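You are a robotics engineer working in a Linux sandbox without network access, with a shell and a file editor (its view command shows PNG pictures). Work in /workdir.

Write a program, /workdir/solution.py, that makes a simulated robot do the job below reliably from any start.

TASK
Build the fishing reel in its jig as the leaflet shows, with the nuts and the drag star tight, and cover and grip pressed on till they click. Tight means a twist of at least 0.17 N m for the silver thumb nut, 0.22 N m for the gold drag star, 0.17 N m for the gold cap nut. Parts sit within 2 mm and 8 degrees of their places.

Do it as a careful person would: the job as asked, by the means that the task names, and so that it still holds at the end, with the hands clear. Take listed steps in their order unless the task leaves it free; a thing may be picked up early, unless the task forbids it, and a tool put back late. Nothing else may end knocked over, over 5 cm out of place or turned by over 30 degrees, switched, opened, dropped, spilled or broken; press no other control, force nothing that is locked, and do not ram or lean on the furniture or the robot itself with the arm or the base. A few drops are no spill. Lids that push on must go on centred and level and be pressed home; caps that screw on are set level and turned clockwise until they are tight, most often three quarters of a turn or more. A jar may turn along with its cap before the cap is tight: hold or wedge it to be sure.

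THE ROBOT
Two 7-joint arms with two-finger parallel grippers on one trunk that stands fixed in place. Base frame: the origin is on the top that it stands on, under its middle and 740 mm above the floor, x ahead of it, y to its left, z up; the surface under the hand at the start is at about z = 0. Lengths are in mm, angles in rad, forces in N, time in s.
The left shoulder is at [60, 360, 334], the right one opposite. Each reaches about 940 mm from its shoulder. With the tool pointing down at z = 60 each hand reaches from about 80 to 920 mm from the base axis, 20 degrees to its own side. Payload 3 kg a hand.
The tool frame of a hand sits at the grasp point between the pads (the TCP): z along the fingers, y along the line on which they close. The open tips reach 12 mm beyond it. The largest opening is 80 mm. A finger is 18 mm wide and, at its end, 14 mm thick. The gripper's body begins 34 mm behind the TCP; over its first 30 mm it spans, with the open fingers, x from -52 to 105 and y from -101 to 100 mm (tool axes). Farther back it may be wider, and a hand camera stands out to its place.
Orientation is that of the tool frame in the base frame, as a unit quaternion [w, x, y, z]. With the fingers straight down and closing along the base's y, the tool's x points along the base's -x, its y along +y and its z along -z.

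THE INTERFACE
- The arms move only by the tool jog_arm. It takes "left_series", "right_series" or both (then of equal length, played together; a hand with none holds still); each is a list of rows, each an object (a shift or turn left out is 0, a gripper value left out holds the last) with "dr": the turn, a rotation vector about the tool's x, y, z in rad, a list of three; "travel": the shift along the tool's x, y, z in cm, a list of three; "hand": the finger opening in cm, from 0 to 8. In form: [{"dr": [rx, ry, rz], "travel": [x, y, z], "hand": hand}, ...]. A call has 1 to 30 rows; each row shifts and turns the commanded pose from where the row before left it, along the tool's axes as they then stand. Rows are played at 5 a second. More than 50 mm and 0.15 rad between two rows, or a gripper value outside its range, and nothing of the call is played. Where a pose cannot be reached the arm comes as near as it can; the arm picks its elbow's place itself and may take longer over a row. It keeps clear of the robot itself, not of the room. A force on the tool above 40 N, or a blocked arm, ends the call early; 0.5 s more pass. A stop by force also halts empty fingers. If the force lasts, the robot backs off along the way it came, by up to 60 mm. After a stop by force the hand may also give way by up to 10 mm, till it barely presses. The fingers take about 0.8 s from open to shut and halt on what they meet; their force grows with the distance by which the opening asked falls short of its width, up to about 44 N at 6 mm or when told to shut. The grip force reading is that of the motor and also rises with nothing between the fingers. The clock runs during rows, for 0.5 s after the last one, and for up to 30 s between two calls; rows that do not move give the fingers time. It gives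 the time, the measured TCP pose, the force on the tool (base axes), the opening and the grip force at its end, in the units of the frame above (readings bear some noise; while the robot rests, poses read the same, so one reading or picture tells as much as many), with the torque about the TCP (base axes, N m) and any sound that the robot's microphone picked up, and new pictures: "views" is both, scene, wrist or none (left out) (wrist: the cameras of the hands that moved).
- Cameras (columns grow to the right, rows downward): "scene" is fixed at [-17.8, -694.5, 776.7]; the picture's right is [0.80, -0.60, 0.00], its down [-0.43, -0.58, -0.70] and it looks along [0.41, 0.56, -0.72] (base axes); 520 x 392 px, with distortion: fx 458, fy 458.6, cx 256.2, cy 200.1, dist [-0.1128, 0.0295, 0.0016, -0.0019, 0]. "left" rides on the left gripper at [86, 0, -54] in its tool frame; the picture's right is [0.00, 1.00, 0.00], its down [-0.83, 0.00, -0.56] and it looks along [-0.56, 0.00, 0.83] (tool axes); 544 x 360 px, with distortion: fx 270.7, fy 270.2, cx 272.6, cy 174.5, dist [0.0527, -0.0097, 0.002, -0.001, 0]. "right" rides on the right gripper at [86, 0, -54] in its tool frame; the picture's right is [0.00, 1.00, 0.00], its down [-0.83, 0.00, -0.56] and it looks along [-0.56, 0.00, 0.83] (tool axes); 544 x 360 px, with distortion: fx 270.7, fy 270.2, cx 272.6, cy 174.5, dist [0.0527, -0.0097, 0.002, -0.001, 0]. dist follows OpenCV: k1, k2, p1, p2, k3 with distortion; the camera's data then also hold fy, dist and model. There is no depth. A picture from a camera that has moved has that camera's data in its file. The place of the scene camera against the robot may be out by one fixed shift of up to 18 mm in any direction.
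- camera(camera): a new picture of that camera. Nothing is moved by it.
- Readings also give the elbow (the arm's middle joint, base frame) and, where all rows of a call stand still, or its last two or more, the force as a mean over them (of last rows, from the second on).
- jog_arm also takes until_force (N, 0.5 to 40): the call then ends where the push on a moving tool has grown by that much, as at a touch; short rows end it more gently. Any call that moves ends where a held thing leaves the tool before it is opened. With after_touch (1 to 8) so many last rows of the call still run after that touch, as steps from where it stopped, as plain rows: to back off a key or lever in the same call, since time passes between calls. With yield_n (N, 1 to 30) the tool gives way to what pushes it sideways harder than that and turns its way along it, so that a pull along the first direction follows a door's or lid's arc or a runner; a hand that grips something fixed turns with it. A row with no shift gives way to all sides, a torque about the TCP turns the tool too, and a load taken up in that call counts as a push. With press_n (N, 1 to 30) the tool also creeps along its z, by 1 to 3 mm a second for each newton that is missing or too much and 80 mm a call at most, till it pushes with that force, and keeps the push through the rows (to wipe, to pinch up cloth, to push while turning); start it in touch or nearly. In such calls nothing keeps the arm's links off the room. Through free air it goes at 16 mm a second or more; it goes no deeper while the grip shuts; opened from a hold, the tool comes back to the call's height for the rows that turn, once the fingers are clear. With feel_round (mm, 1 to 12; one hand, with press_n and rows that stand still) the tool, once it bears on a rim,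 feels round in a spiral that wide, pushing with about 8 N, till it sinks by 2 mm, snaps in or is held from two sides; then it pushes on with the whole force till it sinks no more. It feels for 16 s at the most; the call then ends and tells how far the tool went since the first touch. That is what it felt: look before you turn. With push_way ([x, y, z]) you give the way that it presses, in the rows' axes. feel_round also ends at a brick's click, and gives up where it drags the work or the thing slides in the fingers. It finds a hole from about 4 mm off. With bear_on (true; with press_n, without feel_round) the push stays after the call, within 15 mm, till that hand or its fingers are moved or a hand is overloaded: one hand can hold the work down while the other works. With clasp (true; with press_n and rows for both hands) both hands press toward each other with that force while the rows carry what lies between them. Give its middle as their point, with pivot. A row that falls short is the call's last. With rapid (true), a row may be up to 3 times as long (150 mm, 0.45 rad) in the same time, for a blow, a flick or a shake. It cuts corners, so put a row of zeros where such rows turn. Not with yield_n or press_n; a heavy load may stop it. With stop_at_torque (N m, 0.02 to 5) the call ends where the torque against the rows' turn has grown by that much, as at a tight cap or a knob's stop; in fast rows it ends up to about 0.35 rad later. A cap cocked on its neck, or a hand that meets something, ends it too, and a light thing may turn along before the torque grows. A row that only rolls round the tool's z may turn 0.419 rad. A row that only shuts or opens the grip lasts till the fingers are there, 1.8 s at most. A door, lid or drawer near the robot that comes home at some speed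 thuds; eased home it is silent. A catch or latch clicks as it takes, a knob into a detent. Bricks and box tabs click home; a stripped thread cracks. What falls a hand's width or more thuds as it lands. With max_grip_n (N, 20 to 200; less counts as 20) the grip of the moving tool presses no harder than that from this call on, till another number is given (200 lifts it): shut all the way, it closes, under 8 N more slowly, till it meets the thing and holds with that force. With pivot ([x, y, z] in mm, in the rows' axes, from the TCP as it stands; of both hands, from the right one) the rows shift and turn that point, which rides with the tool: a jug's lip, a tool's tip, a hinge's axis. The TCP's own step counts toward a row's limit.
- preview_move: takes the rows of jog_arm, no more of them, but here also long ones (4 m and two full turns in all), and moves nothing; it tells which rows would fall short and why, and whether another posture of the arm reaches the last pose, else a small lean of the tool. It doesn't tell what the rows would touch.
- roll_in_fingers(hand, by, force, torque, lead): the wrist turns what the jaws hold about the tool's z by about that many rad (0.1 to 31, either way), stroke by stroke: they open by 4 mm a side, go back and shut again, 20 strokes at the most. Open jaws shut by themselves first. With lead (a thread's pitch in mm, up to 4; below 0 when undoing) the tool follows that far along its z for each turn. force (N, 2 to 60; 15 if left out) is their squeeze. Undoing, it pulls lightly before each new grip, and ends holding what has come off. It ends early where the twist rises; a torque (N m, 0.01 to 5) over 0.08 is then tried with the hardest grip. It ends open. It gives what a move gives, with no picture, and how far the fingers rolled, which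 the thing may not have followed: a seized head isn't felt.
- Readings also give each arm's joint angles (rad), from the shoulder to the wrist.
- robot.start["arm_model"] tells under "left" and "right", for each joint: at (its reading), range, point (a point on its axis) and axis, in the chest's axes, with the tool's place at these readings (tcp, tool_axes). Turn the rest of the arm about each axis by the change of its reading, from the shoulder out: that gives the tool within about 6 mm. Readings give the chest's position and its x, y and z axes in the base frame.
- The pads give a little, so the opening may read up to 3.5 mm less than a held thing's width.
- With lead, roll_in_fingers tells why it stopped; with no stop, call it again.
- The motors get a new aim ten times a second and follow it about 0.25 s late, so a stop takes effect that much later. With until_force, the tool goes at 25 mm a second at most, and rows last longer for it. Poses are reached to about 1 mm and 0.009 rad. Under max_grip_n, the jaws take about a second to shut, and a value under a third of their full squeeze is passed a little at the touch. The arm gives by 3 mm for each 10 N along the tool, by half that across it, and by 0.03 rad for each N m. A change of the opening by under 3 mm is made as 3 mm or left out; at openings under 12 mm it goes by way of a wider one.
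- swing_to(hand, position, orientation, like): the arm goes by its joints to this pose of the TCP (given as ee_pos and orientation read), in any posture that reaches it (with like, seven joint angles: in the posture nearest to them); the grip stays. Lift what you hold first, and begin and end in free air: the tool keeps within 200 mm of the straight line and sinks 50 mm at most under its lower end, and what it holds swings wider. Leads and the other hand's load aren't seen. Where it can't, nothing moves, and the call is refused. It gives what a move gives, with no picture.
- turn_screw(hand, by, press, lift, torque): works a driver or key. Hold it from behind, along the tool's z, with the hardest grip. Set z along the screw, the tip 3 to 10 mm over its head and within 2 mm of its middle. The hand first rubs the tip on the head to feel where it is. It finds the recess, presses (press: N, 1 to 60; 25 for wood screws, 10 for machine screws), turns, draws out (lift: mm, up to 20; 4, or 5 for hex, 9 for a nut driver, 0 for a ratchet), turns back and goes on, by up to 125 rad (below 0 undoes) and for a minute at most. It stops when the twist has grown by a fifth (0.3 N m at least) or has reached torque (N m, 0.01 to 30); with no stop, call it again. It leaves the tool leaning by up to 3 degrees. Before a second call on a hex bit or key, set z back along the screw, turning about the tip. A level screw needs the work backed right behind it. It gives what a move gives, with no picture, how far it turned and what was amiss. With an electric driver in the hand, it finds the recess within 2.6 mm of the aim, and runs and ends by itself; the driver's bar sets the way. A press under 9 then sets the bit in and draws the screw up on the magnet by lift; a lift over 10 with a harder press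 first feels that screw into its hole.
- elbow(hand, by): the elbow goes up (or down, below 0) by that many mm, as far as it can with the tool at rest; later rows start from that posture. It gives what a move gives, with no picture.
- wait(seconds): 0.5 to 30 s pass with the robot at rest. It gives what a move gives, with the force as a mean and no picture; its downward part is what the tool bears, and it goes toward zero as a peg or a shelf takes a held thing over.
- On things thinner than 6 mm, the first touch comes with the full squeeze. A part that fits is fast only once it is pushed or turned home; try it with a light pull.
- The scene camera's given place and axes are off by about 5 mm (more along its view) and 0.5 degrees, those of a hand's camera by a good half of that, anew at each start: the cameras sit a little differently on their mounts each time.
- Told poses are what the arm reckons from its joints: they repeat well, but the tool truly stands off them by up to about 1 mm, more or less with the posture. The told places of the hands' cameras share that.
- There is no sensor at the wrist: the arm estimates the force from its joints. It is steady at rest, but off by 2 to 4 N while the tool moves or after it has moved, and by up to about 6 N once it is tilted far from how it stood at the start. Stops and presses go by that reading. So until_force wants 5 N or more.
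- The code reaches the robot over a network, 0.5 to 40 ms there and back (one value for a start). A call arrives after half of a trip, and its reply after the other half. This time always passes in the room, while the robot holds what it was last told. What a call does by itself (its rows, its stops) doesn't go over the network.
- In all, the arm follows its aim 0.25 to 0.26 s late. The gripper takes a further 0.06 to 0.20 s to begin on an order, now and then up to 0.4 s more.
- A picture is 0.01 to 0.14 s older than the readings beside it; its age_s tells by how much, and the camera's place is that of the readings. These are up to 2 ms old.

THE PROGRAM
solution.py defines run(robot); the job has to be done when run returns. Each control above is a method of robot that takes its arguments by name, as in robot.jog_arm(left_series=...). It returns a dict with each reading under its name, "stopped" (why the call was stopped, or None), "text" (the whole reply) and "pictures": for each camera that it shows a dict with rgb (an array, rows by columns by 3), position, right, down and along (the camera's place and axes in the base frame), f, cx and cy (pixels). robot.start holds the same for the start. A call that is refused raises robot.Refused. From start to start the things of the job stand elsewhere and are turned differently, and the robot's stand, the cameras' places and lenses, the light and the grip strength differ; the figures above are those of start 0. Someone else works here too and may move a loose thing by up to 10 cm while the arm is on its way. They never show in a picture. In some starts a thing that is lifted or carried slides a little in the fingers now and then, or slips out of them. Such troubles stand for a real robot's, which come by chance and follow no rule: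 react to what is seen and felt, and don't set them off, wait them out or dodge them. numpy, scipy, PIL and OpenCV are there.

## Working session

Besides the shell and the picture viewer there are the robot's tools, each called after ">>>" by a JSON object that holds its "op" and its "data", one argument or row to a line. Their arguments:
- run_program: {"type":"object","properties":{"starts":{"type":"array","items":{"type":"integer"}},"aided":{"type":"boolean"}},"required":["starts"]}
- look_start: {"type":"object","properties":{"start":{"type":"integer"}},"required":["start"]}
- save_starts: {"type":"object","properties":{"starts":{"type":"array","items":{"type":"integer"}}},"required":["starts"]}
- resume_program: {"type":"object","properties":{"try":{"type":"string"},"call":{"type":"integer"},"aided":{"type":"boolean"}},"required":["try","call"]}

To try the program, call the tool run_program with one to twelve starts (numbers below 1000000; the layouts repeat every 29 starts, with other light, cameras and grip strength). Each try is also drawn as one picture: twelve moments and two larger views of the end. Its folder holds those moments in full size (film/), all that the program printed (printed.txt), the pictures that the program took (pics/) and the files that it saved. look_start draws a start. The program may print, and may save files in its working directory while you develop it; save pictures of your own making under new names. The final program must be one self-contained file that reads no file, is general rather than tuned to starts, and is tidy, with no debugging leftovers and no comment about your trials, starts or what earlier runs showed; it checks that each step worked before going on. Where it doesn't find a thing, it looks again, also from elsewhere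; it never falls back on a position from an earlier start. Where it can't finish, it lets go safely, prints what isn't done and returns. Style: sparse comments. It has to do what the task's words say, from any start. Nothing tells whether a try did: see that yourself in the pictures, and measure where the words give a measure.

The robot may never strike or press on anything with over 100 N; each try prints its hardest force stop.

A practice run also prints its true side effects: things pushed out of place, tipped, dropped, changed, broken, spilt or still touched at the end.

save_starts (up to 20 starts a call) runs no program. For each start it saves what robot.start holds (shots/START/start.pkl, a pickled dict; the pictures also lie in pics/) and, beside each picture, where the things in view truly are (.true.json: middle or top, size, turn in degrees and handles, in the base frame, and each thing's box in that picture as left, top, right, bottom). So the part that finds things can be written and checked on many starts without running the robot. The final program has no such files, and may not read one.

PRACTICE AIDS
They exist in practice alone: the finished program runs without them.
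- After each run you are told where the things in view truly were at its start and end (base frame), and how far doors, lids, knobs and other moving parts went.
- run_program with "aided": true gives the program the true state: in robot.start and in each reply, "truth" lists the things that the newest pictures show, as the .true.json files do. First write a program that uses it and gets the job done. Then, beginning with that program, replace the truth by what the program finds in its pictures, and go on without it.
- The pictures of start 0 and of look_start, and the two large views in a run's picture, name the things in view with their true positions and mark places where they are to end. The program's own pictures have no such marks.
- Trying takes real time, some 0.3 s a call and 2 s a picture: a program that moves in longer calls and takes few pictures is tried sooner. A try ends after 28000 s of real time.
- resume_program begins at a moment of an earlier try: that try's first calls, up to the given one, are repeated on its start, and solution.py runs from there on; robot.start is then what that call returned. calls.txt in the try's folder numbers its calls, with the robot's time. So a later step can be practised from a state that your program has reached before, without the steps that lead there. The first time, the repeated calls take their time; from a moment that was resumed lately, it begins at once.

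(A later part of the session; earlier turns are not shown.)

```bash
cd /workdir/dev; cat build.sh geo.py shape.py parts.py view.py
```

```text
#!/bin/bash
cd /workdir/dev; : > ../solution.py
for f in geo shape parts view hand kin room arm "$@"; do cat $f.py >> ../solution.py; printf '\n\n' >> ../solution.py; done
python3 -m py_compile ../solution.py
from functools import cache
from itertools import product

import cv2
import numpy as np
from scipy import ndimage
from scipy.sparse.csgraph import dijkstra
from scipy.spatial import cKDTree
from scipy.spatial.transform import Rotation

X, Y, Z = np.eye(3)
DOWN = np.diag([-1.0, 1.0, -1.0])
deg = np.radians


def unit(v):
    return v / np.maximum(np.linalg.norm(v, axis=-1, keepdims=True), 1e-9)


def wrap(a, period=2 * np.pi):
    return (a + period / 2) % period - period / 2


def skew(v):
    return np.array([[0, -v[2], v[1]], [v[2], 0, -v[0]], [-v[1], v[0], 0]])


def turn(v):
    return Rotation.from_rotvec(np.array(v, float)).as_matrix()


def rotvec(rot):
    return Rotation.from_matrix(rot).as_rotvec()


def align(a, b):
    """The smallest turn that takes the direction a to b."""
    axis = np.cross(a, b)
    angle = np.arctan2(np.linalg.norm(axis), np.dot(a, b))
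    return turn(unit(axis if axis.any() else np.cross(a, [0.6, 0.8, 0.1])) * angle)


def pose(place=(0, 0, 0), rot=np.eye(3)):
    t = np.eye(4)
    t[:3, :3], t[:3, 3] = rot, place
    return t


def spin(angle):
    return pose(rot=turn(Z * angle))


def inv(t):
    return np.linalg.inv(t)


def apply(t, points):
    return points @ t[:3, :3].T + t[:3, 3]


def shifted(t, by):
    return pose(t[:3, 3] + by, t[:3, :3])


def tilt_of(t):
    return np.arccos(np.clip(t[2, 2], -1, 1))


def yaw_of(t):
    return np.arctan2(t[1, 0] - t[0, 1], t[0, 0] + t[1, 1])
GOLD, SILVER, BLACK, BRAID, WOOD, MAT = range(6)


def circle(r, x=0.0, y=0.0):
    a = np.linspace(0, 2 * np.pi, int(np.clip(4 * r, 20, 120)), endpoint=False)
    return np.c_[x + r * np.cos(a), y + r * np.sin(a)]


def oblong(dx, dy, x=0.0, y=0.0):
    return np.array([[-dx, -dy], [dx, -dy], [dx, dy], [-dx, dy]]) / 2 + [x, y]


def hull(*outlines):
    return cv2.convexHull(np.vstack(outlines).astype(np.float32))[:, 0].astype(float)


class Shape:
    """A body made of upright prisms (outline, foot, top, material); no material cuts a hole."""

    def __init__(self, *prisms, cell=0.5):
        self.prisms, self.cell = prisms, cell
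        corners = np.vstack([np.c_[o, np.full(len(o), z)] for o, *zs, m in prisms for z in zs if m is not None])
        self.low, self.high = corners.min(0), corners.max(0)
        self.middle, self.radius = (self.low + self.high) / 2, np.linalg.norm(self.high - self.low) / 2
        self.origin = self.low - 2 * cell
        self.grid = np.full(np.ceil((self.high - self.low) / cell).astype(int) + 4, -1, np.int8)
        for outline, foot, top, material in prisms:
            fine = np.zeros((4 * self.grid.shape[0], 4 * self.grid.shape[1]), np.uint8)
            cv2.fillPoly(fine, [np.round((outline - self.origin[:2])[:, ::-1] * 64 / cell).astype(np.int32)], 1, shift=4)
            a, b = np.maximum(0, np.round((np.array([foot, top]) - self.origin[2]) / cell).astype(int))
            self.grid[fine[2::4, 2::4] > 0, a:b] = -1 if material is None else material
        self.trace_edges()
        self.sample_skin()

    def material(self, points):
        index = np.clip(((points - self.origin) / self.cell).astype(int), 0, np.array(self.grid.shape) - 1)
        return self.grid[index[..., 0], index[..., 1], index[..., 2]]

    def trace_edges(self):
        rows = []
        for k, (outline, foot, top, material) in enumerate(self.prisms):
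            sign = -1 if material is None else 1
            sides = np.c_[np.roll(outline, -1, 0) - outline, np.zeros(len(outline))]
            normals = sign * unit(np.cross(sides, Z))
            for start, side, normal, before in zip(outline, sides, normals, np.roll(normals, 1, 0)):
                n = max(1, round(np.linalg.norm(side) / (3 * self.cell)))
                for t in (np.arange(n) + 0.5) / n:
                    for z, up in ((foot, -sign), (top, sign)):
                        rows.append([*(start + t * side[:2]), z, *unit(side), *normal, *(up * Z), 1, k])
                n = max(1, round((top - foot) / (3 * self.cell)))
                for z in foot + (np.arange(n) + 0.5) * (top - foot) / n:
                    rows.append([*start, z, *Z, *normal, *before, normal @ before < 0.75, k])
        rows = np.array(rows)
        point, a, b, sharp = rows[:, :3], rows[:, 6:9].copy(), rows[:, 9:12].copy(), rows[:, 12] > 0
        step = 1.3 * self.cell
        around = np.array([self.material(point + step * (i * a + j * b)) for i in (-1, 1) for j in (-1, 1)])
        count = (around >= 0).sum(0)
        for hollow, flip in (((count == 3) & (around[1] < 0), 6), ((count == 3) & (around[2] < 0), 9)):
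            rows[hollow, flip:flip + 3] *= -1
        for lone, flip in (((count == 1) & (around[1] >= 0), 9), ((count == 1) & (around[2] >= 0), 6)):
            rows[lone, flip:flip + 3] *= -1
        mixed = (count == 2) & (around.max(0) != np.where(around < 0, 9, around).min(0))
        rows = rows[np.where(sharp, (count % 2 == 1) | mixed, (around[0] >= 0) & (around[3] < 0))]
        self.point, self.tangent, self.face_a, self.face_b = np.split(rows[:, :12], 4, 1)
        self.sharp, self.prism = rows[:, 12] > 0, rows[:, 13].astype(int)

    def sample_skin(self):
        solid = self.grid >= 0
        index = np.argwhere(solid & ~ndimage.binary_erosion(solid))
        points = self.origin + (index + 0.5) * self.cell
        spacing = max(2.0, self.cell * np.sqrt(len(points) / 1500))
        mixed = np.random.default_rng(0).permutation(len(points))
        keep = mixed[np.unique((points[mixed] // spacing), axis=0, return_index=True)[1]]
        self.skin = points[keep]
        offsets = np.argwhere(np.ones((5, 5, 5))) - 2
        self.skin_normal = unit((self.material(self.skin[:, None] + offsets * self.cell) < 0) @ offsets.astype(float))
        self.skin_material = self.material(self.skin)

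    def hides(self, points, eye):
        """Whether the body stands between these points and the eye, all in its own frame."""
        way = unit(eye - points)
        with np.errstate(divide="ignore", invalid="ignore"):
            a, b = (self.low - points) / way, (self.high - points) / way
        near = np.maximum(np.nanmax(np.minimum(a, b), 1), 0)
        far = np.minimum(np.nanmin(np.maximum(a, b), 1), np.linalg.norm(eye - points, axis=1))
        hit = near < far
        if hit.any():
            steps = np.linspace(0, 1, int(np.clip((far - near)[hit].max() / 1.5, 3, 60)))
            along = near[hit, None] + (far - near)[hit, None] * steps
            hit[hit] = (self.material(points[hit, None] + along[..., None] * way[hit, None]) >= 0).any(1)
        return hit

    def seen_edges(self, eye):
        way = eye - self.point
        a, b = (way * self.face_a).sum(1) > 0, (way * self.face_b).sum(1) > 0
        index = np.flatnonzero(np.where(self.sharp, a | b, a != b))
        off = self.point[index] + 1.6 * self.cell * unit(self.face_a[index] + self.face_b[index])
        return index[~self.hides(off, eye)]

    def seen_skin(self, eye):
        index = np.flatnonzero((unit(eye - self.skin) * self.skin_normal).sum(1) > 0.3)
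        return index[~self.hides(self.skin[index] + 2.5 * self.cell * self.skin_normal[index], eye)]
WALLS_FROM_JIG, WALLS_AT_WORST = np.array([430.0, 600.0]), np.array([650.0, 590.0])


def polar(r, angle):
    return r * np.cos(deg(angle)), r * np.sin(deg(angle))


LONG_RODS, SHORT_RODS = [polar(44, 110), polar(44, -110)], [polar(44, 30), polar(44, -30)]
SHAFT = (-24.0, 0.0)


def rounds(material, *steps, at=(0.0, 0.0)):
    return [(circle(r, *at), foot, top, material) for r, foot, top in steps]


def star_arm(angle):
    return hull(circle(4, 10, 0), circle(4.3, 23.2, 0)) @ turn(Z * angle)[:2, :2].T


PRISMS = {
    "bush": rounds(GOLD, (7.6, 0, 6), (11, 6, 16)) + rounds(None, (3.6, 6, 16)),
    "spool": rounds(SILVER, (3, 0, 92), (7, 8, 72), (35.5, 10, 13), (35.5, 63, 66)) + rounds(BRAID, (28, 13, 63)),
    "pillar": rounds(SILVER, (6.5, 0, 64)) + rounds(None, (3.5, 0, 64)),
    "foot": [p for y in (22, -22) for p in rounds(SILVER, (6.5, 0, 64), at=(0, y))]
    + [(oblong(6, 44), 20, 44, SILVER), (oblong(14, 20, 10), 24, 40, SILVER), (oblong(3, 92, 18), 23, 41, SILVER)]
    + [p for y in (22, -22) for p in rounds(None, (3.5, 0, 64), at=(0, y))],
    "head plate": rounds(BLACK, (52, 0, 8)) + rounds(SILVER, (6, 8, 57), (3, 65, 75), at=SHAFT)
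    + [(oblong(9, 8, *SHAFT), 57, 65, SILVER)]
    + [p for at in LONG_RODS + SHORT_RODS + [(0, 0)] for p in rounds(None, (3.4, 0, 8), at=at)],
    "nut": rounds(SILVER, (7, 0, 4), (12.2, 4, 14)) + rounds(None, (3, 0, 14)),
    "gear": rounds(GOLD, (16.7, 0, 10)) + rounds(None, (6.5, 0, 10)),
    "pinion": rounds(SILVER, (6.6, 0, 12)) + rounds(None, (3.5, 0, 12)),
    "black washer": rounds(BLACK, (15, 0, 3)) + rounds(None, (6.5, 0, 3)),
    "steel washer": rounds(SILVER, (15, 0, 3)) + rounds(None, (6.5, 0, 3)),
    "sleeve": rounds(SILVER, (15, 0, 3), (9, 3, 17)) + rounds(None, (6.5, 0, 17)),
    "cover": [(hull(circle(21.5), circle(12, 24)), 0, 25, BLACK), (hull(circle(19), circle(9.5, 24)), 0, 22, None)]
    + rounds(None, (10, 0, 25)),
    "star": rounds(GOLD, (10, 0, 12)) + [(star_arm(a), 1, 11, GOLD) for a in deg([0, 72, 144, 216, 288])]
    + rounds(None, (6, 0, 12)),
    "crank": [(hull(circle(9, -15), circle(9, 62)), 0, 8, SILVER), (oblong(9.5, 8.5), 0, 8, None)]
    + rounds(SILVER, (3, 8, 30), at=(62, 0)),
    "cap": rounds(GOLD, (12.2, 0, 10.5), (9.5, 10.5, 14)) + rounds(None, (3, 0, 10)),
    "grip": rounds(BLACK, (7.5, 0, 5), (13.5, 5, 28), (9.5, 28, 32)) + rounds(None, (3.3, 0, 24)),
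    "jig": [(hull(*(circle(6, x, y) for x in (-66.5, 66.5) for y in (-66.5, 66.5))), 0, 18, WOOD)]
    + rounds(BLACK, (51.8, 18, 27)) + rounds(None, (8, 20, 27))
    + [p for at in LONG_RODS for p in rounds(SILVER, (2.75, 27, 110), at=at)]
    + [p for at in SHORT_RODS for p in rounds(SILVER, (2.75, 27, 97.5), at=at)]
    + [p for a in (45, 135, 225, 315) for p in rounds(SILVER, (6.1, 18, 24.3), at=polar(59, a))],
    "left board": [(oblong(220, 320), 0, 10, WOOD), (oblong(9, 18, -62, 100), 10, 39, WOOD)]
    + rounds(WOOD, (10, 10, 18), at=(-71, -126)) + rounds(WOOD, (11, 10, 27), at=(58, 111))
    + [p for at in ((-71, -61), (-71, -6), (-78, 78), (-78, 122)) for p in rounds(WOOD, (3, 10, 22), at=at)],
    "right board": [(oblong(220, 320), 0, 10, WOOD)] + [(oblong(26, 8, 70, y), 10, 20, WOOD) for y in (-100, -63)]
    + [p for y in (125, 55, -15) for p in rounds(WOOD, (10, 10, 18), (6, 18, 22), at=(-5, y))]
    + rounds(WOOD, (3, 10, 16), at=(-76, 126)),
    "post": rounds(BLACK, (58, 0, 60)) + [(oblong(150, 56, 5), 60, 90, BLACK), (oblong(90, 56, -65), 90, 400, BLACK)],
    "leaflet": [(oblong(12, 420, 6 + z / 2), z, z + 5, SILVER) for z in range(0, 265, 5)]
    + [(oblong(193, 420, 96), 0, 3, SILVER)],
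}


@cache
def shape_of(kind):
    coarse = {"post": 3.0, "leaflet": 2.5, "left board": 1.0, "right board": 1.0}
    return Shape(*PRISMS[kind], cell=coarse.get(kind, 0.5))
class View:
    """One picture of a hand camera."""

    def __init__(self, picture, hand, tool, gap, mount):
        self.hand, self.tool, self.gap, self.mount = hand, tool, gap, mount
        self.rgb = picture["rgb"]
        self.size = np.array(self.rgb.shape[1::-1])
        self.focal = np.array([picture["f"], picture.get("fy", picture["f"])])
        self.centre = np.array([picture["cx"], picture["cy"]])
        self.dist = np.array(picture.get("dist", np.zeros(5)), float)
        axes = Rotation.from_matrix(np.c_[picture["right"], picture["down"], picture["along"]]).as_matrix()
        self.told = pose(picture["position"], axes)
        tone = np.log(cv2.GaussianBlur(self.rgb.astype(np.float32), (0, 0), 0.6) + 14)
        self.tone = tone @ np.float32([[0.33, 1.3, 0.6], [0.34, -1.3, 0.6], [0.33, 0, -1.2]])

    @property
    def frame(self):
        return self.told @ self.mount

    @property
    def eye(self):
        return self.frame[:3, 3]

    def project(self, points, frame=None):
        frame = self.frame if frame is None else frame
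        p = (points - frame[:3, 3]) @ frame[:3, :3]
        depth = np.maximum(p[..., 2], 1e-3)
        x, y = np.clip(p[..., 0] / depth, -1.5, 1.5), np.clip(p[..., 1] / depth, -1.5, 1.5)
        k1, k2, p1, p2, k3 = self.dist
        r = x * x + y * y
        radial = 1 + r * (k1 + r * (k2 + r * k3))
        bent = [x * radial + 2 * p1 * x * y + p2 * (r + 2 * x * x), y * radial + 2 * p2 * x * y + p1 * (r + 2 * y * y)]
        return np.stack(bent, -1) * self.focal + self.centre

    def rays(self, pixels):
        plain = (np.reshape(pixels, (-1, 1, 2)).astype(float) - self.centre) / self.focal
        plain = cv2.undistortPoints(plain, np.eye(3), self.dist)[:, 0]
        return unit(np.c_[plain, np.ones(len(plain))]) @ self.frame[:3, :3].T

    def inside(self, pixels, margin=3):
        return ((pixels >= margin) & (pixels <= self.size - 1 - margin)).all(-1)

    def edge_offsets(self, pixels, normals, reach):
        """Distance along each normal to the likeliest edge, and how strong that edge is."""
        steps = np.arange(-reach - 1, reach + 1.1, 0.5)
        across = normals[:, ::-1] * [1, -1]
        line = pixels[:, None] + steps[:, None] * normals[:, None]
        profile = sum(sample(self.tone, line + s * across[:, None], cv2.INTER_CUBIC) for s in (-1, 0, 1)) / 3
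        slope = np.linalg.norm(profile[:, 2:] - profile[:, :-2], axis=2)
        left, mid, right = slope[:, :-2], slope[:, 1:-1], slope[:, 2:]
        steps = steps[2:-2]
        merit = np.where((mid >= left) & (mid >= right), mid / (mid + 0.15), 0) * np.exp(-0.7 * (steps / reach) ** 2)
        pick = np.arange(len(pixels)), merit.argmax(1)
        shift = 0.25 * (right[pick] - left[pick]) / np.maximum(2 * mid[pick] - left[pick] - right[pick], 1e-6)
        return steps[pick[1]] + np.clip(shift, -0.25, 0.25), mid[pick] * (merit[pick] > 0)


def sample(image, pixels, how=cv2.INTER_LINEAR):
    return cv2.remap(image, pixels.astype(np.float32), None, how, borderMode=cv2.BORDER_REPLICATE)
```

```bash
cd /workdir/dev; cat hand.py kin.py room.py arm.py
```

```text
CAMERA, CAMERA_AXIS = np.array([86.0, 0, -54]), unit(np.array([-0.563, 0, 0.826]))
PAD_TIP, PAD_HEEL, PAD_HALF = 12.0, -8.0, 9.0

# Boxes in the tool frame: middle, half sizes, pitch. A finger's y counts from its pad.
BODY_BOXES = [((0, 0, -48), (18.5, 103, 14), 0), ((0, 0, -90), (24, 104, 28), 0), ((-40, 0, -64), (13, 16.5, 19), 0),
              ((93, 0, -67), (13, 13, 13), -0.6), ((55, 0, -86), (33, 5, 5), -0.35), ((0, 22, -143), (46, 70, 28), 0)]
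FINGER_BOXES = [((0, 7.8, 2.1), (9.2, 7.8, 10.1), 0), ((0, 15, -14), (10, 7, 6), 0), ((0, 19, -27), (10.5, 7, 7), 0)]
CORNERS = np.argwhere(np.ones((2, 2, 2))) * 2.0 - 1


def box_distance(points, boxes):
    least = np.full(points.shape[:-1], np.inf, np.float32)
    for middle, half, pitch in boxes:
        x, y, z = (points[..., i] - np.float32(middle[i]) for i in range(3))
        if pitch:
            c, s = np.float32([np.cos(pitch), np.sin(pitch)])
            x, z = c * x - s * z, s * x + c * z
        x, y, z = (np.abs(v) - np.float32(h) for v, h in zip((x, y, z), half))
        outside = np.sqrt(np.maximum(x, 0) ** 2 + np.maximum(y, 0) ** 2 + np.maximum(z, 0) ** 2)
        least = np.minimum(least, outside + np.minimum(np.maximum(np.maximum(x, y), z), 0))
    return least


def hand_distance(points, gap, fingers=FINGER_BOXES):
    """Distance of points in the tool frame from the hand."""
    beside = points.copy()
    beside[..., 1] = np.abs(points[..., 1]) - gap / 2
    return np.minimum(box_distance(points, BODY_BOXES), box_distance(beside, fingers))


def hand_corners(gap):
    """Corners of the hand's boxes, and the extra room each one wants."""
    body, finger = (np.vstack([CORNERS * half @ turn(Y * pitch).T + middle for middle, half, pitch in boxes])
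                    for boxes in (BODY_BOXES, FINGER_BOXES))
    finger = finger + Y * gap / 2
    return np.vstack([body, finger, finger * [1, -1, 1]]), np.r_[np.full(len(body), 1.5), np.zeros(2 * len(finger))]


def into_tools(tools, points):
    return ((points - tools[:, None, :3, 3]) @ tools[:, :3, :3]).astype(np.float32)


def from_tools(tools, points):
    return points @ tools[:, :3, :3].mT + tools[:, None, :3, 3]


def link_balls(chain, q):
    """The arm as balls: the first 6 stand with the base, then come upper arm, elbow, forearm and wrist."""
    tool, p, a = chain.forward(q)
    shoulder, elbow, wrist = p[:, 0], p[:, 3], p[:, 4]
    foot, bend = shoulder * [1, 1, 0], wrist + unit(a[:, 4]) * ((elbow - wrist) * a[:, 4]).sum(1, keepdims=True)
    balls = [(foot + [-10, 0, 30], 88), (foot + Z * 100, 75), (foot + Z * 175, 62), (foot + Z * 250, 68),
             (shoulder + 55 * a[:, 1], 66), (shoulder - 55 * a[:, 1], 66)]
    balls += [(shoulder + t * (p[:, 2] - shoulder), 64) for t in (0.35, 0.6, 0.85)]
    balls += [(elbow + s * a[:, 3], 62) for s in (-50, 50)]
    balls += [(wrist + t * (bend - wrist), 60) for t in (0.9, 0.7, 0.5, 0.3)]
    balls += [(wrist + s * a[:, 5], 54) for s in (-45, 45)]
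    balls += [(tool[:, :3, 3] - d * tool[:, :3, 2], 48) for d in (185, 240)]
    return tool, np.stack([b[0] for b in balls], 1), np.array([b[1] for b in balls], float)


def view_poses(target, distances, slopes, headings):
    """Tool poses whose camera looks at the target, sloping from the vertical."""
    tools = []
    for distance, slope, heading in product(distances, slopes, headings):
        rot = turn(Z * deg(heading)) @ turn(Y * (np.arcsin(-CAMERA_AXIS[0]) - deg(slope))) @ DOWN
        tools.append(pose(target - rot @ (CAMERA + distance * CAMERA_AXIS), rot))
    return np.array(tools)
class Chain:
    """Kinematics of one arm, for batches of postures."""

    def __init__(self, model, chest_pos, chest_axes):
        axes = np.array(chest_axes, float)
        self.at = np.array(model["at"])
        self.low, self.high = np.array(model["range"]).T
        self.point = np.array(model["point"]) @ axes + chest_pos
        self.axis = unit(np.array(model["axis"]) @ axes)
        self.tool = pose(np.array(model["tcp"]) @ axes + chest_pos, (np.array(model["tool_axes"]) @ axes).T)

    def forward(self, q):
        """Tool poses, and the place and axis of each joint."""
        q = np.atleast_2d(q)
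        rot, shift = np.tile(np.eye(3), (len(q), 1, 1)), np.zeros((len(q), 3))
        points, axes = [], []
        for j in range(7):
            points.append(rot @ self.point[j] + shift)
            axes.append(rot @ self.axis[j])
            k, a = skew(self.axis[j]), (q[:, j] - self.at[j])[:, None, None]
            rot = rot @ (np.eye(3) + np.sin(a) * k + (1 - np.cos(a)) * (k @ k))
            shift = points[-1] - rot @ self.point[j]
        tool = np.tile(np.eye(4), (len(q), 1, 1))
        tool[:, :3, :3] = rot @ self.tool[:3, :3]
        tool[:, :3, 3] = rot @ self.tool[:3, 3] + shift
        return tool, np.stack(points, 1), np.stack(axes, 1)

    def slack(self, q):
        return np.minimum(q - self.low, self.high - q)

    def solve(self, goals, seed=None, swivel=None, rounds=45):
        """Postures for tool poses and their distance from the joint stops (below 0: out of reach)."""
        goals = np.reshape(goals, (-1, 4, 4))
        q = self.guess(goals, swivel) if seed is None else np.array(np.broadcast_to(seed, (len(goals), 7)))
        for i in range(rounds):
            tool, points, axes = self.forward(q)
            miss = np.hstack([(goals[:, :3, 3] - tool[:, :3, 3]) / 300, rotvec(goals[:, :3, :3] @ tool[:, :3, :3].mT)])
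            jac = np.concatenate([np.cross(axes, tool[:, None, :3, 3] - points) / 300, axes], 2).mT
            ease = np.clip(self.slack(q) / 0.25, 0.02, 1)[:, :, None]
            inverse = ease * jac.mT @ np.linalg.inv(jac @ (ease * jac.mT) + 1e-4 * np.eye(6))
            wish = np.zeros_like(q)
            if i < rounds - 6:
                wish = 0.5 * (np.exp((self.low - q) / 0.2) - np.exp((q - self.high) / 0.2))
                if swivel is not None:
                    wish[:, 2] += 0.3 * (swivel - q[:, 2])
            step = wish + (inverse @ (miss - (jac @ wish[..., None])[..., 0])[..., None])[..., 0]
            step /= np.maximum(1, np.abs(step).max(1, keepdims=True) / 0.35)
            q = np.clip(q + step, self.low, self.high)
        return q, np.where(np.linalg.norm(miss, axis=1) < 0.002, self.slack(q).min(1), -1)

    def guess(self, goals, swivel):
        reach = goals[:, :3, 3] - 200 * goals[:, :3, 2] - self.point[0]
        q = np.tile([0, -0.2, 0, 2.3, 0, 1.1, 0.0], (len(goals), 1))
        q[:, 0] = np.arctan2(reach[:, 1], np.maximum(reach[:, 0], 30)) * self.axis[0, 2] - 0.8 * swivel
        q[:, 2] = swivel
        tool, _, axes = self.forward(q)
        x, want = tool[:, :3, 0], goals[:, :3, 0]
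        roll = np.arctan2((np.cross(x, want) * axes[:, 6]).sum(1), (x * want).sum(1))
        middle = (self.low[6] + self.high[6]) / 2
        q[:, 6] = np.clip(middle + wrap(roll - middle), self.low[6] + 0.1, self.high[6] - 0.1)
        return q
class Thing:
    def __init__(self, kind, place):
        self.kind, self.shape, self.pose = kind, shape_of(kind), place
        self.score, self.fitted = 0.0, False

    @property
    def middle(self):
        return apply(self.pose, self.shape.middle)

    @property
    def points(self):
        return apply(self.pose, self.shape.skin)


class Room:
    """What is known to stand on the bench."""

    def __init__(self):
        self.jig = self.leaflet = None
        self.boards, self.parts = [], []
        self.post = Thing("post", pose())

    def things(self, without=()):
        return [t for t in (self.jig, self.leaflet, self.post, *self.boards, *self.parts) if t and t not in without]

    def floor(self, points, margin=0.0):
        """Height of the flat top under each point."""
        height = np.zeros(points.shape[:-1])
        for slab in filter(None, (*self.boards, self.jig)):
            outline, _, top, _ = slab.shape.prisms[0]
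            over = (np.abs(apply(inv(slab.pose), points)[..., :2]) < outline.max(0) + margin).all(-1)
            height = np.where(over, np.maximum(height, top + slab.pose[2, 3]), height)
        return height

    def wall_distance(self, points):
        corner = self.jig.pose[:2, 3] + WALLS_FROM_JIG if self.jig else WALLS_AT_WORST
        return (corner - points[..., :2]).min(-1)

    def points(self, without=()):
        clouds = []
        for thing in self.things(without):
            slab = thing is self.jig or thing in self.boards
            clouds.append(thing.points[thing.shape.skin[:, 2] > thing.shape.prisms[0][2] + 1] if slab else thing.points)
        return np.vstack(clouds)

    def hand_room(self, tools, gap, points, cap=25.0):
        """For each tool pose: the hand's distance from things and walls, and its height over the flat tops."""
        corners, extra = hand_corners(gap)
        corners = from_tools(tools, corners)
        over = (corners[..., 2] - self.floor(corners, 2.5) - extra).min(1)
        room = np.minimum(self.wall_distance(corners).min(1) - 3, cap)
        for i in range(0, len(tools), 24):
            box = corners[i:i + 24].reshape(-1, 3)
            near = points[((points > box.min(0) - cap) & (points < box.max(0) + cap)).all(1)]
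            if len(near):
                room[i:i + 24] = np.minimum(room[i:i + 24], hand_distance(into_tools(tools[i:i + 24], near), gap).min(1))
        return room, over
class Trouble(Exception):
    """A step did not go as planned."""


class Arm:
    def __init__(self, robot, readings, hand, room):
        self.robot, self.readings, self.hand, self.room = robot, readings, hand, room
        self.side = 1 if hand == "left" else -1
        self.chain = Chain(readings["arm_model"][hand], np.array(readings["chest position"]), readings["chest axes"])
        self.aim = self.tool
        self.mount = np.eye(4)
        self.other = self.load = self.load_pose = None
        self.home = self.chain.solve(pose([390, 370 * self.side, 400], DOWN), swivel=0.0)[0][0]

    def read(self, name):
        return np.array(self.readings[f"{self.hand}_{name}"])

    @property
    def tool(self):
        return pose(self.read("ee_pos"), Rotation.from_quat(self.read("orientation"), scalar_first=True).as_matrix())

    @property
    def joints(self):
        return self.read("joint angles")

    @property
    def gap(self):
        return float(self.read("finger_gap"))

    def call(self, name, **arguments):
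        try:
            reply = getattr(self.robot, name)(**arguments)
        except self.robot.Refused as refusal:
            raise Trouble(f"{name} was refused: {refusal}") from None
        self.readings.update(reply)
        return reply

    def look(self):
        picture = self.call("camera", camera=self.hand)["pictures"][self.hand]
        return View(picture, self.hand, self.tool, self.gap, self.mount)

    def rows_through(self, goals, step, twist):
        rows, at = [], self.aim
        for goal in goals:
            shift, rot = goal[:3, 3] - at[:3, 3], rotvec(at[:3, :3].T @ goal[:3, :3])
            n = int(max(1, np.ceil(np.linalg.norm(shift) / step), np.ceil(np.linalg.norm(rot) / twist)))
            rows += [{"dr": (rot / n).tolist(), "travel": (shift @ at[:3, :3] @ turn(rot * i / n) / n / 10).tolist()}
                     for i in range(n)]
            at = goal
        return rows

    def jog(self, *goals, step=30.0, twist=0.14, rest=0, **options):
        """Straight moves through the goals; the reply tells whether they were stopped."""
        rows = self.rows_through(goals, step, twist) + [{"travel": [0, 0, 0]}] * rest
        for i in range(0, len(rows), 30):
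            reply = self.call("jog_arm", **{f"{self.hand}_series": rows[i:i + 30]}, **options)
            if reply["stopped"]:
                break
        self.aim = goals[-1]
        off = inv(self.aim) @ self.tool
        if reply["stopped"] or "press_n" in options or "yield_n" in options or np.linalg.norm(off[:3, 3]) > 8:
            self.aim = self.tool
        return reply

    def move(self, *goals, **options):
        reply = self.jog(*goals, **options)
        if reply["stopped"] or np.linalg.norm(self.tool[:3, 3] - goals[-1][:3, 3]) > 4:
            raise Trouble(f"the {self.hand} arm did not get through: {reply['stopped'] or 'out of reach'}")

    def grip(self, gap, **options):
        return self.call("jog_arm", **{f"{self.hand}_series": [{"hand": float(np.clip(gap, 0, 80)) / 10}]}, **options)

    def link_room(self, q):
        """Distance of the arm from the walls, the tall things, itself and the other arm."""
        tools, balls, radii = link_balls(self.chain, q)
        moving, size = balls[:, 6:], radii[6:]
        room = [(np.minimum(self.room.wall_distance(moving), moving[..., 2] - 10) - size).min(1) - 5]
        tall = self.room.points([self.load])
        tall = tall[tall[:, 2] > 40]
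        room.append((cKDTree(tall).query(moving, distance_upper_bound=150)[0] - size).min(1))
        own = np.linalg.norm(balls[:, 13:, None] - balls[:, None, :7], axis=3) - radii[13:, None] - radii[:7]
        room.append(own.min((1, 2)))
        reach = hand_distance(into_tools(tools, balls[:, :15]), self.gap) - radii[:15]
        room.append(np.minimum(reach[:, :11].min(1), reach[:, 11:].min(1) + 12))
        far_tool, far, far_radii = link_balls(self.other.chain, self.other.joints)
        far = np.vstack([far[0], apply(far_tool[0], np.array([[0, -65, -70], [0, 65, -70], [85, 0, -65], [0, 0, -20]]))])
        far_radii = np.r_[far_radii, 58, 58, 32, 55]
        room.append((np.linalg.norm(moving[:, :, None] - far, axis=3) - size[:, None] - far_radii).min((1, 2)) - 10)
        room.append((hand_distance(into_tools(tools, far), self.gap) - far_radii).min(1) - 10)
        return np.min(room, 0)

    def postures(self, goals, swivels=(0.0, 0.6, -0.6, 1.2, -1.2)):
        """A posture for each tool pose, and its cost (infinite where there is none)."""
        best, cost = np.zeros((len(goals), 7)), np.full(len(goals), np.inf)
        for swivel in swivels:
            todo = np.flatnonzero(cost > 0.3 + abs(swivel) / 2)
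            if not len(todo):
                break
            q, slack = self.chain.solve(goals[todo], swivel=swivel)
            room = self.link_room(q)
            new = abs(swivel) / 2 + 6 * np.maximum(0, 0.25 - slack) + np.maximum(0, 25 - room) / 12
            new[(slack < 0.04) | (room < 2)] = np.inf
            better = new < cost[todo]
            best[todo[better]], cost[todo[better]] = q[better], new[better]
        return best, cost

    def free_room(self, q):
        tools = self.chain.forward(q)[0]
        points = self.room.points([self.load])
        room = np.minimum(np.minimum(*self.room.hand_room(tools, self.gap, points)), self.link_room(q) + 8)
        if self.load:
            held = from_tools(tools @ self.load_pose, self.load.shape.skin[::4])
            room = np.minimum(room, cKDTree(points).query(held, distance_upper_bound=30)[0].min(1) - 2)
            room = np.minimum(room, np.minimum(held[..., 2] - self.room.floor(held, 3), self.room.wall_distance(held)).min(1))
        return room

    def route(self, goal):
        """Postures between which the arm can swing clear of everything, ending with the goal."""
        nodes = [self.joints, goal, self.home]
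        for q in nodes[:2]:
            tool = self.chain.forward(q)[0][0]
            out = unit((tool[:3, 3] - self.chain.point[0]) * [1, 1, 0])
            lifted = [shifted(tool, up * Z + far * out) for up, far in product((50, 130, 230), (-50, 0, 60, 140))]
            lifted += [shifted(tool, -back * tool[:3, 2]) for back in (50, 130)]
            found, slack = self.chain.solve(np.array(lifted), q, rounds=25)
            nodes += list(found[slack > 0.03])
        nodes = np.array(nodes)
        room = self.free_room(nodes)
        keep = (room > 12) | (np.arange(len(nodes)) < 2)
        nodes, need = nodes[keep], np.minimum(room[keep] - 1.5, 15)
        length, checked = np.linalg.norm(nodes[:, None] - nodes, axis=2) + 0.6, set()
        while True:
            total, before = dijkstra(length, indices=0, return_predecessors=True)
            if np.isinf(total[1]):
                raise Trouble(f"the {self.hand} arm has no free way")
            path = [1]
            while path[0]:
                path.insert(0, before[path[0]])
            for a, b in set(zip(path, path[1:])) - checked:
                tools = self.chain.forward(nodes[[a, b]])[0]
                n = int(4 + np.linalg.norm(tools[0, :3, 3] - tools[1, :3, 3]) / 12 + np.abs(nodes[a] - nodes[b]).max() * 10)
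                ends = np.minimum(np.arange(n)[:, None] * [1, -1] + [0, n - 1], 8) * 1.5 + need[[a, b]]
                if (self.free_room(np.linspace(nodes[a], nodes[b], n)) < np.minimum(ends.min(1) - 1.5, 15)).any():
                    length[a, b] = length[b, a] = 0
                    break
                checked.add((a, b))
            else:
                return nodes[path[1:]]

    def travel(self, q, tool=None):
        if np.abs(q - self.joints).max() < 0.01 and tool is None:
            return
        stops = []
        for node in self.route(q):
            last = stops[-1] if stops else self.joints
            n = int(np.ceil(np.abs(node - last)[:6].max() / 0.9 + 1e-6))
            stops += list(np.linspace(last, node, n + 1)[1:])
        for stop in stops:
            goal = self.chain.forward(stop)[0][0] if tool is None or stop is not stops[-1] else tool
            reply = self.call("swing_to", hand=self.hand, position=goal[:3, 3].tolist(), like=stop.tolist(),
                              orientation=Rotation.from_matrix(goal[:3, :3]).as_quat(scalar_first=True).tolist())
            self.aim = self.tool if reply["stopped"] else goal
            if reply["stopped"]:
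                raise Trouble(f"the {self.hand} arm was stopped: {reply['stopped']}")

    def park(self):
        self.travel(self.home)
```

```bash
cd /workdir/dev; cat devlib.py e5r.py meas.py mos.py
```

```text
import pickle, time, traceback
NAMES={'brass spool bush':'bush','green braid spool':'spool','reel foot':'foot','frame pillar':'pillar','reel head plate':'head plate','steel pinion':'pinion','brass main gear':'gear','black drag washer':'black washer','steel drag washer':'steel washer','flanged drag sleeve':'sleeve','crank arm':'crank','silver thumb nut':'nut','black gear cover':'cover','gold drag star':'star','gold cap nut':'cap','black crank grip':'grip'}
SHOTS=[]; TRUTH={}
_look=Arm.look
def _rec(self,tag='',**kw):
    o=self.call('camera',camera=self.hand); p=dict(o['pictures'][self.hand]); p.update(tag=tag,cam=self.hand,truth=o.get('truth'),mount=self.mount.copy(),t=o['time_s'],**kw)
    p['tools']={a.hand:a.tool for a in (self,self.other)}; p['gaps']={a.hand:a.gap for a in (self,self.other)}
    for t in o.get('truth') or []: TRUTH[(t['name'],tuple(t['centre']))]=t
    SHOTS.append(p); v=View(p,self.hand,self.tool,self.gap,self.mount); v.n=len(SHOTS)-1; return v
Arm.look=_rec
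def save(): pickle.dump(SHOTS,open('shots.pkl','wb'))
def goview(arms,target,ds,slopes,heads,tag,**kw):
    G=view_poses(np.array(target,float),ds,slopes,heads)
    pref=np.array([i*.5+j*.5+k*.15 for i,j,k in product(range(len(ds)),range(len(slopes)),range(len(heads)))])
    for arm in arms:
        q,c=arm.postures(G); ok=np.isfinite(c)
        if ok.any(): c[ok]+=np.where(arm.free_room(q[ok])<12,np.inf,0)
        c+=pref
        for i in np.argsort(c)[:3]:
            if not np.isfinite(c[i]): break
            try:
                arm.other.park(); arm.travel(q[i],G[i]); return arm.look(tag,**kw)
            except Trouble as e: print(tag,target,e,q[i].round(2))
    print('no view',tag,target)
def run(robot):
    room=Room(); rd=dict(robot.start); L,R=Arm(robot,rd,'left',room),Arm(robot,rd,'right',room); L.other,R.other=R,L
    t0=time.time()
    for a in (L,R): a.move(shifted(a.tool,Z*(400-a.tool[2,3])))
    L.park(); R.park()
    goview([L],[330,120,0],[470],[10],[0],'high'); goview([R],[330,-120,0],[470],[10],[0],'high')
    jig=[t for t in TRUTH.values() if t['name']=='reel tail plate'][0]; print(jig)
    c=np.array([*jig['centre'][:2],0.]); room.jig=Thing('jig',pose(c)); room.leaflet=Thing('leaflet',pose(c+[208,0,0]))
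    lid=Thing('leaflet',pose()); lid.shape=Shape((oblong(620,1200),0,110,WOOD),cell=10); lid.pose=pose([330,50,0]); room.parts.append(lid)
    try:
        for arm,ys in ((R,(-440,-270,-100)),(L,(70,240,410,530))):
            for k,y in enumerate(ys):
                for x in (-160,20,200)[::1 if k%2 else -1]:
                    goview([arm],c+[x,y,0],[300,340],[10,25,40],[0,-30,30,-60,60,-90,90,-135,135,180],'survey')
            for d,sl,hd in ((190,34,0),(200,10,0),(190,34,-90*arm.side),(190,34,180),(200,10,-130*arm.side),(260,45,-45*arm.side)):
                goview([arm],c+[0,0,60],[d,d+30],[sl],[hd,hd+20,hd-20],'jig')
        print('survey',time.time()-t0,rd['time_s'])
        room.parts=[]; T=[t for t in TRUTH.values() if t['name'] in NAMES]
        for t in T:
            th=Thing(NAMES[t['name']],pose()); r=max(t['size'][:2])/2+3
            if t['tilt']: r=max(t['size'])/2+3
            th.shape=Shape((circle(r),0,t['foot_top_z'][1],WOOD),cell=2); th.pose=pose([*t['centre'][:2],0]); room.parts.append(th)
        print(len(T),[(NAMES[t['name']],t['centre'],t['tilt']) for t in T if t['tilt']])
        for t in sorted(T,key=lambda t:t['centre'][1]):
            k=NAMES[t['name']]
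            if 'washer' in k and t['centre'][1]<c[1]-240: continue
            arms=[L,R] if t['centre'][1]>0 else [R,L]
            d=180 if k in('spool','head plate') else 150
            goview(arms,t['centre'],[d,d+40,d+90],[10,22],[0,-30,30,-60,60,-90,90,-135,135,180],'close',thing=t)
            e=SHOTS[-1]['along']; h=np.degrees(np.arctan2(e[1],e[0]))
            for s in (1,-1): goview(arms,t['centre'],[d,d+40,d+90],[42,30],[h+s*a for a in (60,90,30,120,150)],'close',thing=t)
    except Exception: traceback.print_exc()
    save(); print('done',time.time()-t0,rd['time_s'],len(SHOTS))
# dev: bundle fit of poses, mounts and prism dimensions
import pickle,sys
for f in ('geo','shape','view'): exec(open(f'/workdir/dev/{f}.py').read())
sys.path.insert(0,'/workdir/dev')
from mos import mosaic
np.set_printoptions(precision=2,suppress=True,linewidth=160)
def load(run,tags=None,mounts=None):
    S=pickle.load(open(f'/workdir/runs/{run}/shots.pkl','rb')); mounts=mounts or {'left':np.eye(4),'right':np.eye(4)}
    out=[]
    for s in S:
        if tags is None or s['tag'] in tags:
            h=s['cam']; tool=s['tools'][h] if 'tools' in s else pose(*s['pose'])
            v=View(s,h,tool,s['gaps'][h] if 'gaps' in s else 80,mounts[h]); v.s=s; out.append(v)
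    return out
def nudge(d): return pose(d[:3],turn(d[3:]))
def fingermask(v,px):
    return ~((px[:,1]>250)&(np.abs(px[:,0]-v.centre[0])>v.gap*1.25-12))
def measure(v,sh,T,reach,frame=None,mask=True):
    F=v.frame if frame is None else frame
    i=sh.seen_edges(apply(inv(T),F[:3,3]))
    P=apply(T,sh.point[i]); px=v.project(P,F); t=v.project(P+0.2*sh.tangent[i]@T[:3,:3].T,F)-px
    ok=v.inside(px,6)&(fingermask(v,px) if mask else True)
    i,px,t=i[ok],px[ok],t[ok]; n=unit(t)[:,::-1]*[1,-1]
    if not len(i): return i,px,n,np.zeros(0),np.zeros(0)
    off,st=v.edge_offsets(px,n,reach)
    return i,px,n,off,st
def bundle(views,sh,T,mount=True,each=0,dims=False,reaches=(8,6,4,3,2,2,2,1.5,1.5),free=(0,1,2,3,4,5),mask=True):
    hands=sorted({v.hand for v in views}); nd=5*len(sh.prisms) if dims else 0
    ex=[np.eye(4) for v in views]; N=6+12+6*len(views)+nd
    acc=np.zeros(N); pts=sh.point.copy(); keep=sh.point
    sgn=np.array([-1 if p[3] is None else 1 for p in sh.prisms])
    def dimJ(i):
        k=sh.prism[i]; up=np.abs(sh.tangent[i,2])<.5
        top=np.abs(keep[i,2]-np.array([p[2] for p in sh.prisms])[k])<1e-3
        nrm=np.where(up[:,None],np.cross(sh.tangent[i],Z),unit(sh.face_a[i]+sh.face_b[i])*sgn[k,None])
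        return k,[np.tile(X,(len(i),1)),np.tile(Y,(len(i),1)),nrm,(up&~top)[:,None]*Z,(up&top)[:,None]*Z]
    for reach in reaches:
        H=np.zeros((N,N)); g=np.zeros(N); res=[]
        sh.point=pts
        for vi,v in enumerate(views):
            F=v.frame@ex[vi]
            i,px,n,off,st=measure(v,sh,T,reach,F,mask)
            if not len(i): continue
            w=st/(st+0.1)/(1+(off/(0.25*reach))**2)
            J=np.zeros((len(i),N)); P=apply(T,pts[i])
            for k in range(6):
                d=np.zeros(6); d[k]=e=0.01 if k<3 else 1e-4
                if k in free: J[:,k]=((v.project(apply(T@nudge(d),pts[i]),F)-px)*n).sum(1)/e
                c=((v.project(P,F@nudge(d))-px)*n).sum(1)/e
                if mount: J[:,6+6*hands.index(v.hand)+k]=c
                if each: J[:,18+6*vi+k]=c
            if dims:
                k,D=dimJ(i)
                for j,d in enumerate(D): J[np.arange(len(i)),N-nd+5*k+j]=((v.project(apply(T,pts[i]+0.01*d),F)-px)*n).sum(1)/0.01
            H+=J.T@(J*w[:,None]); g+=J.T@(w*off); res.append(np.median(np.abs(off)))
        pr=np.r_[np.full(3,1e-4),np.full(3,1.),np.tile([1/9]*3+[1/.005**2]*3,2),np.tile(np.array([1.]*3+[1/.003**2]*3)/max(each,1e-3)**2,len(views)),np.full(nd,2.)]
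        a=acc.copy(); a[:6]=0
        d=np.linalg.solve(H+np.diag(pr),g-pr*a); acc+=d
        T=T@nudge(d[:6])
        for hi,h in enumerate(hands):
            m=[v for v in views if v.hand==h][0].mount; m[:]=m@nudge(d[6+6*hi:12+6*hi])
        ex=[e@nudge(d[18+6*vi:24+6*vi]) for vi,e in enumerate(ex)]
        if dims:
            k,D=dimJ(np.arange(len(pts))); pts=pts+sum(D[j]*d[N-nd+5*k+j][:,None] for j in range(5))
    sh.point=keep
    print('res',np.round(np.mean(res),3),'T',T[:3,3],np.degrees(rotvec(T[:3,:3])))
    if mount:
        for hi,h in enumerate(hands): m=[v for v in views if v.hand==h][0].mount; print(h,'mount',m[:3,3],np.degrees(rotvec(m[:3,:3])))
    if dims:
        for k,p in enumerate(sh.prisms):
            c=(p[0].max(0)+p[0].min(0))/2; r=(p[0].max(0)-p[0].min(0))/2; a=acc[N-nd+5*k:N-nd+5*k+5]
            print(f'  prism {k}: c {c+a[:2]} r {r+a[2]} z {p[1]+a[3]:.2f} {p[2]+a[4]:.2f}   (d {a})')
    return T,ex
def draw(v,items,scale=4,half=None,ex=np.eye(4),centre=None,flip=True):
    F=v.frame@ex; sh,T=items[0]
    c=v.project(apply(T,sh.middle) if centre is None else np.array(centre,float),F)
    half=half or int(sh.radius*v.focal[0]/np.linalg.norm(F[:3,3]-T[:3,3])*1.15)+4
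    scale=scale if scale<50 else scale/(2*half)
    s=-scale if flip else scale; W=int(2*half*scale)
    M=np.array([[s,0,W/2-s*c[0]],[0,s,W/2-s*c[1]]])
    im=cv2.warpAffine(v.rgb,M,(W,W),flags=cv2.INTER_CUBIC)
    im=(255*(im/255.)**0.75).astype(np.uint8)
    for sh,T in items:
        i=sh.seen_edges(apply(inv(T),F[:3,3]))
        for p in v.project(apply(T,sh.point[i]),F)@M[:,:2].T+M[:,2]: cv2.circle(im,(int(p[0]*16),int(p[1]*16)),12,(255,0,60),-1,cv2.LINE_AA,4)
    return im
def polar(r,a): return r*np.cos(deg(a)),r*np.sin(deg(a))
def ortho(v,T,a,b,ra,rb,s,off=np.zeros(3),step=20):
    A,B=np.meshgrid(np.arange(ra[0],ra[1],1/s),np.arange(rb[0],rb[1],1/s))
    im=sample(v.rgb,v.project(apply(T,A[...,None]*a+B[...,None]*b+off)),cv2.INTER_CUBIC); im=(255*(im/255.)**0.8).astype(np.uint8)
    o=im.copy()
    for x in range(int(np.ceil(ra[0]/step))*step,ra[1],step): cv2.line(o,(int((x-ra[0])*s),0),(int((x-ra[0])*s),9999),(255,0,0),1); cv2.putText(im,str(x),(int((x-ra[0])*s)+2,12),0,.4,(255,255,0),1); cv2.putText(o,str(x),(int((x-ra[0])*s)+2,12),0,.4,(255,255,0),1)
    for y in range(int(np.ceil(rb[0]/step))*step,rb[1],step): cv2.line(o,(0,int((y-rb[0])*s)),(9999,int((y-rb[0])*s)),(255,0,0),1); cv2.putText(im,str(y),(2,int((y-rb[0])*s)-2),0,.4,(255,255,0),1); cv2.putText(o,str(y),(2,int((y-rb[0])*s)-2),0,.4,(255,255,0),1)
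    return cv2.addWeighted(im,.7,o,.3,0)
import pickle,sys,numpy as np,cv2
def mosaic(ims,cols,out,scale=1):
    ims=[cv2.resize(i,None,fx=scale,fy=scale,interpolation=cv2.INTER_CUBIC) if scale!=1 else i for i in ims]
    h=max(i.shape[0] for i in ims); w=max(i.shape[1] for i in ims)
    ims=[np.pad(i,((0,h-i.shape[0]),(0,w-i.shape[1]),(0,0))) for i in ims]
    while len(ims)%cols: ims.append(ims[0]*0)
    m=np.vstack([np.hstack(ims[i:i+cols]) for i in range(0,len(ims),cols)])
    cv2.imwrite(out,m[:,:,::-1])
if __name__=='__main__':
    S=pickle.load(open(sys.argv[1]+'/shots.pkl','rb'))
    sel=[s for s in S if s['tag'] in sys.argv[2].split(',')]
    mosaic([s['rgb'][::-1,::-1] for s in sel],int(sys.argv[3]),'/tmp/m.png',float(sys.argv[4]) if len(sys.argv)>4 else 1)
```

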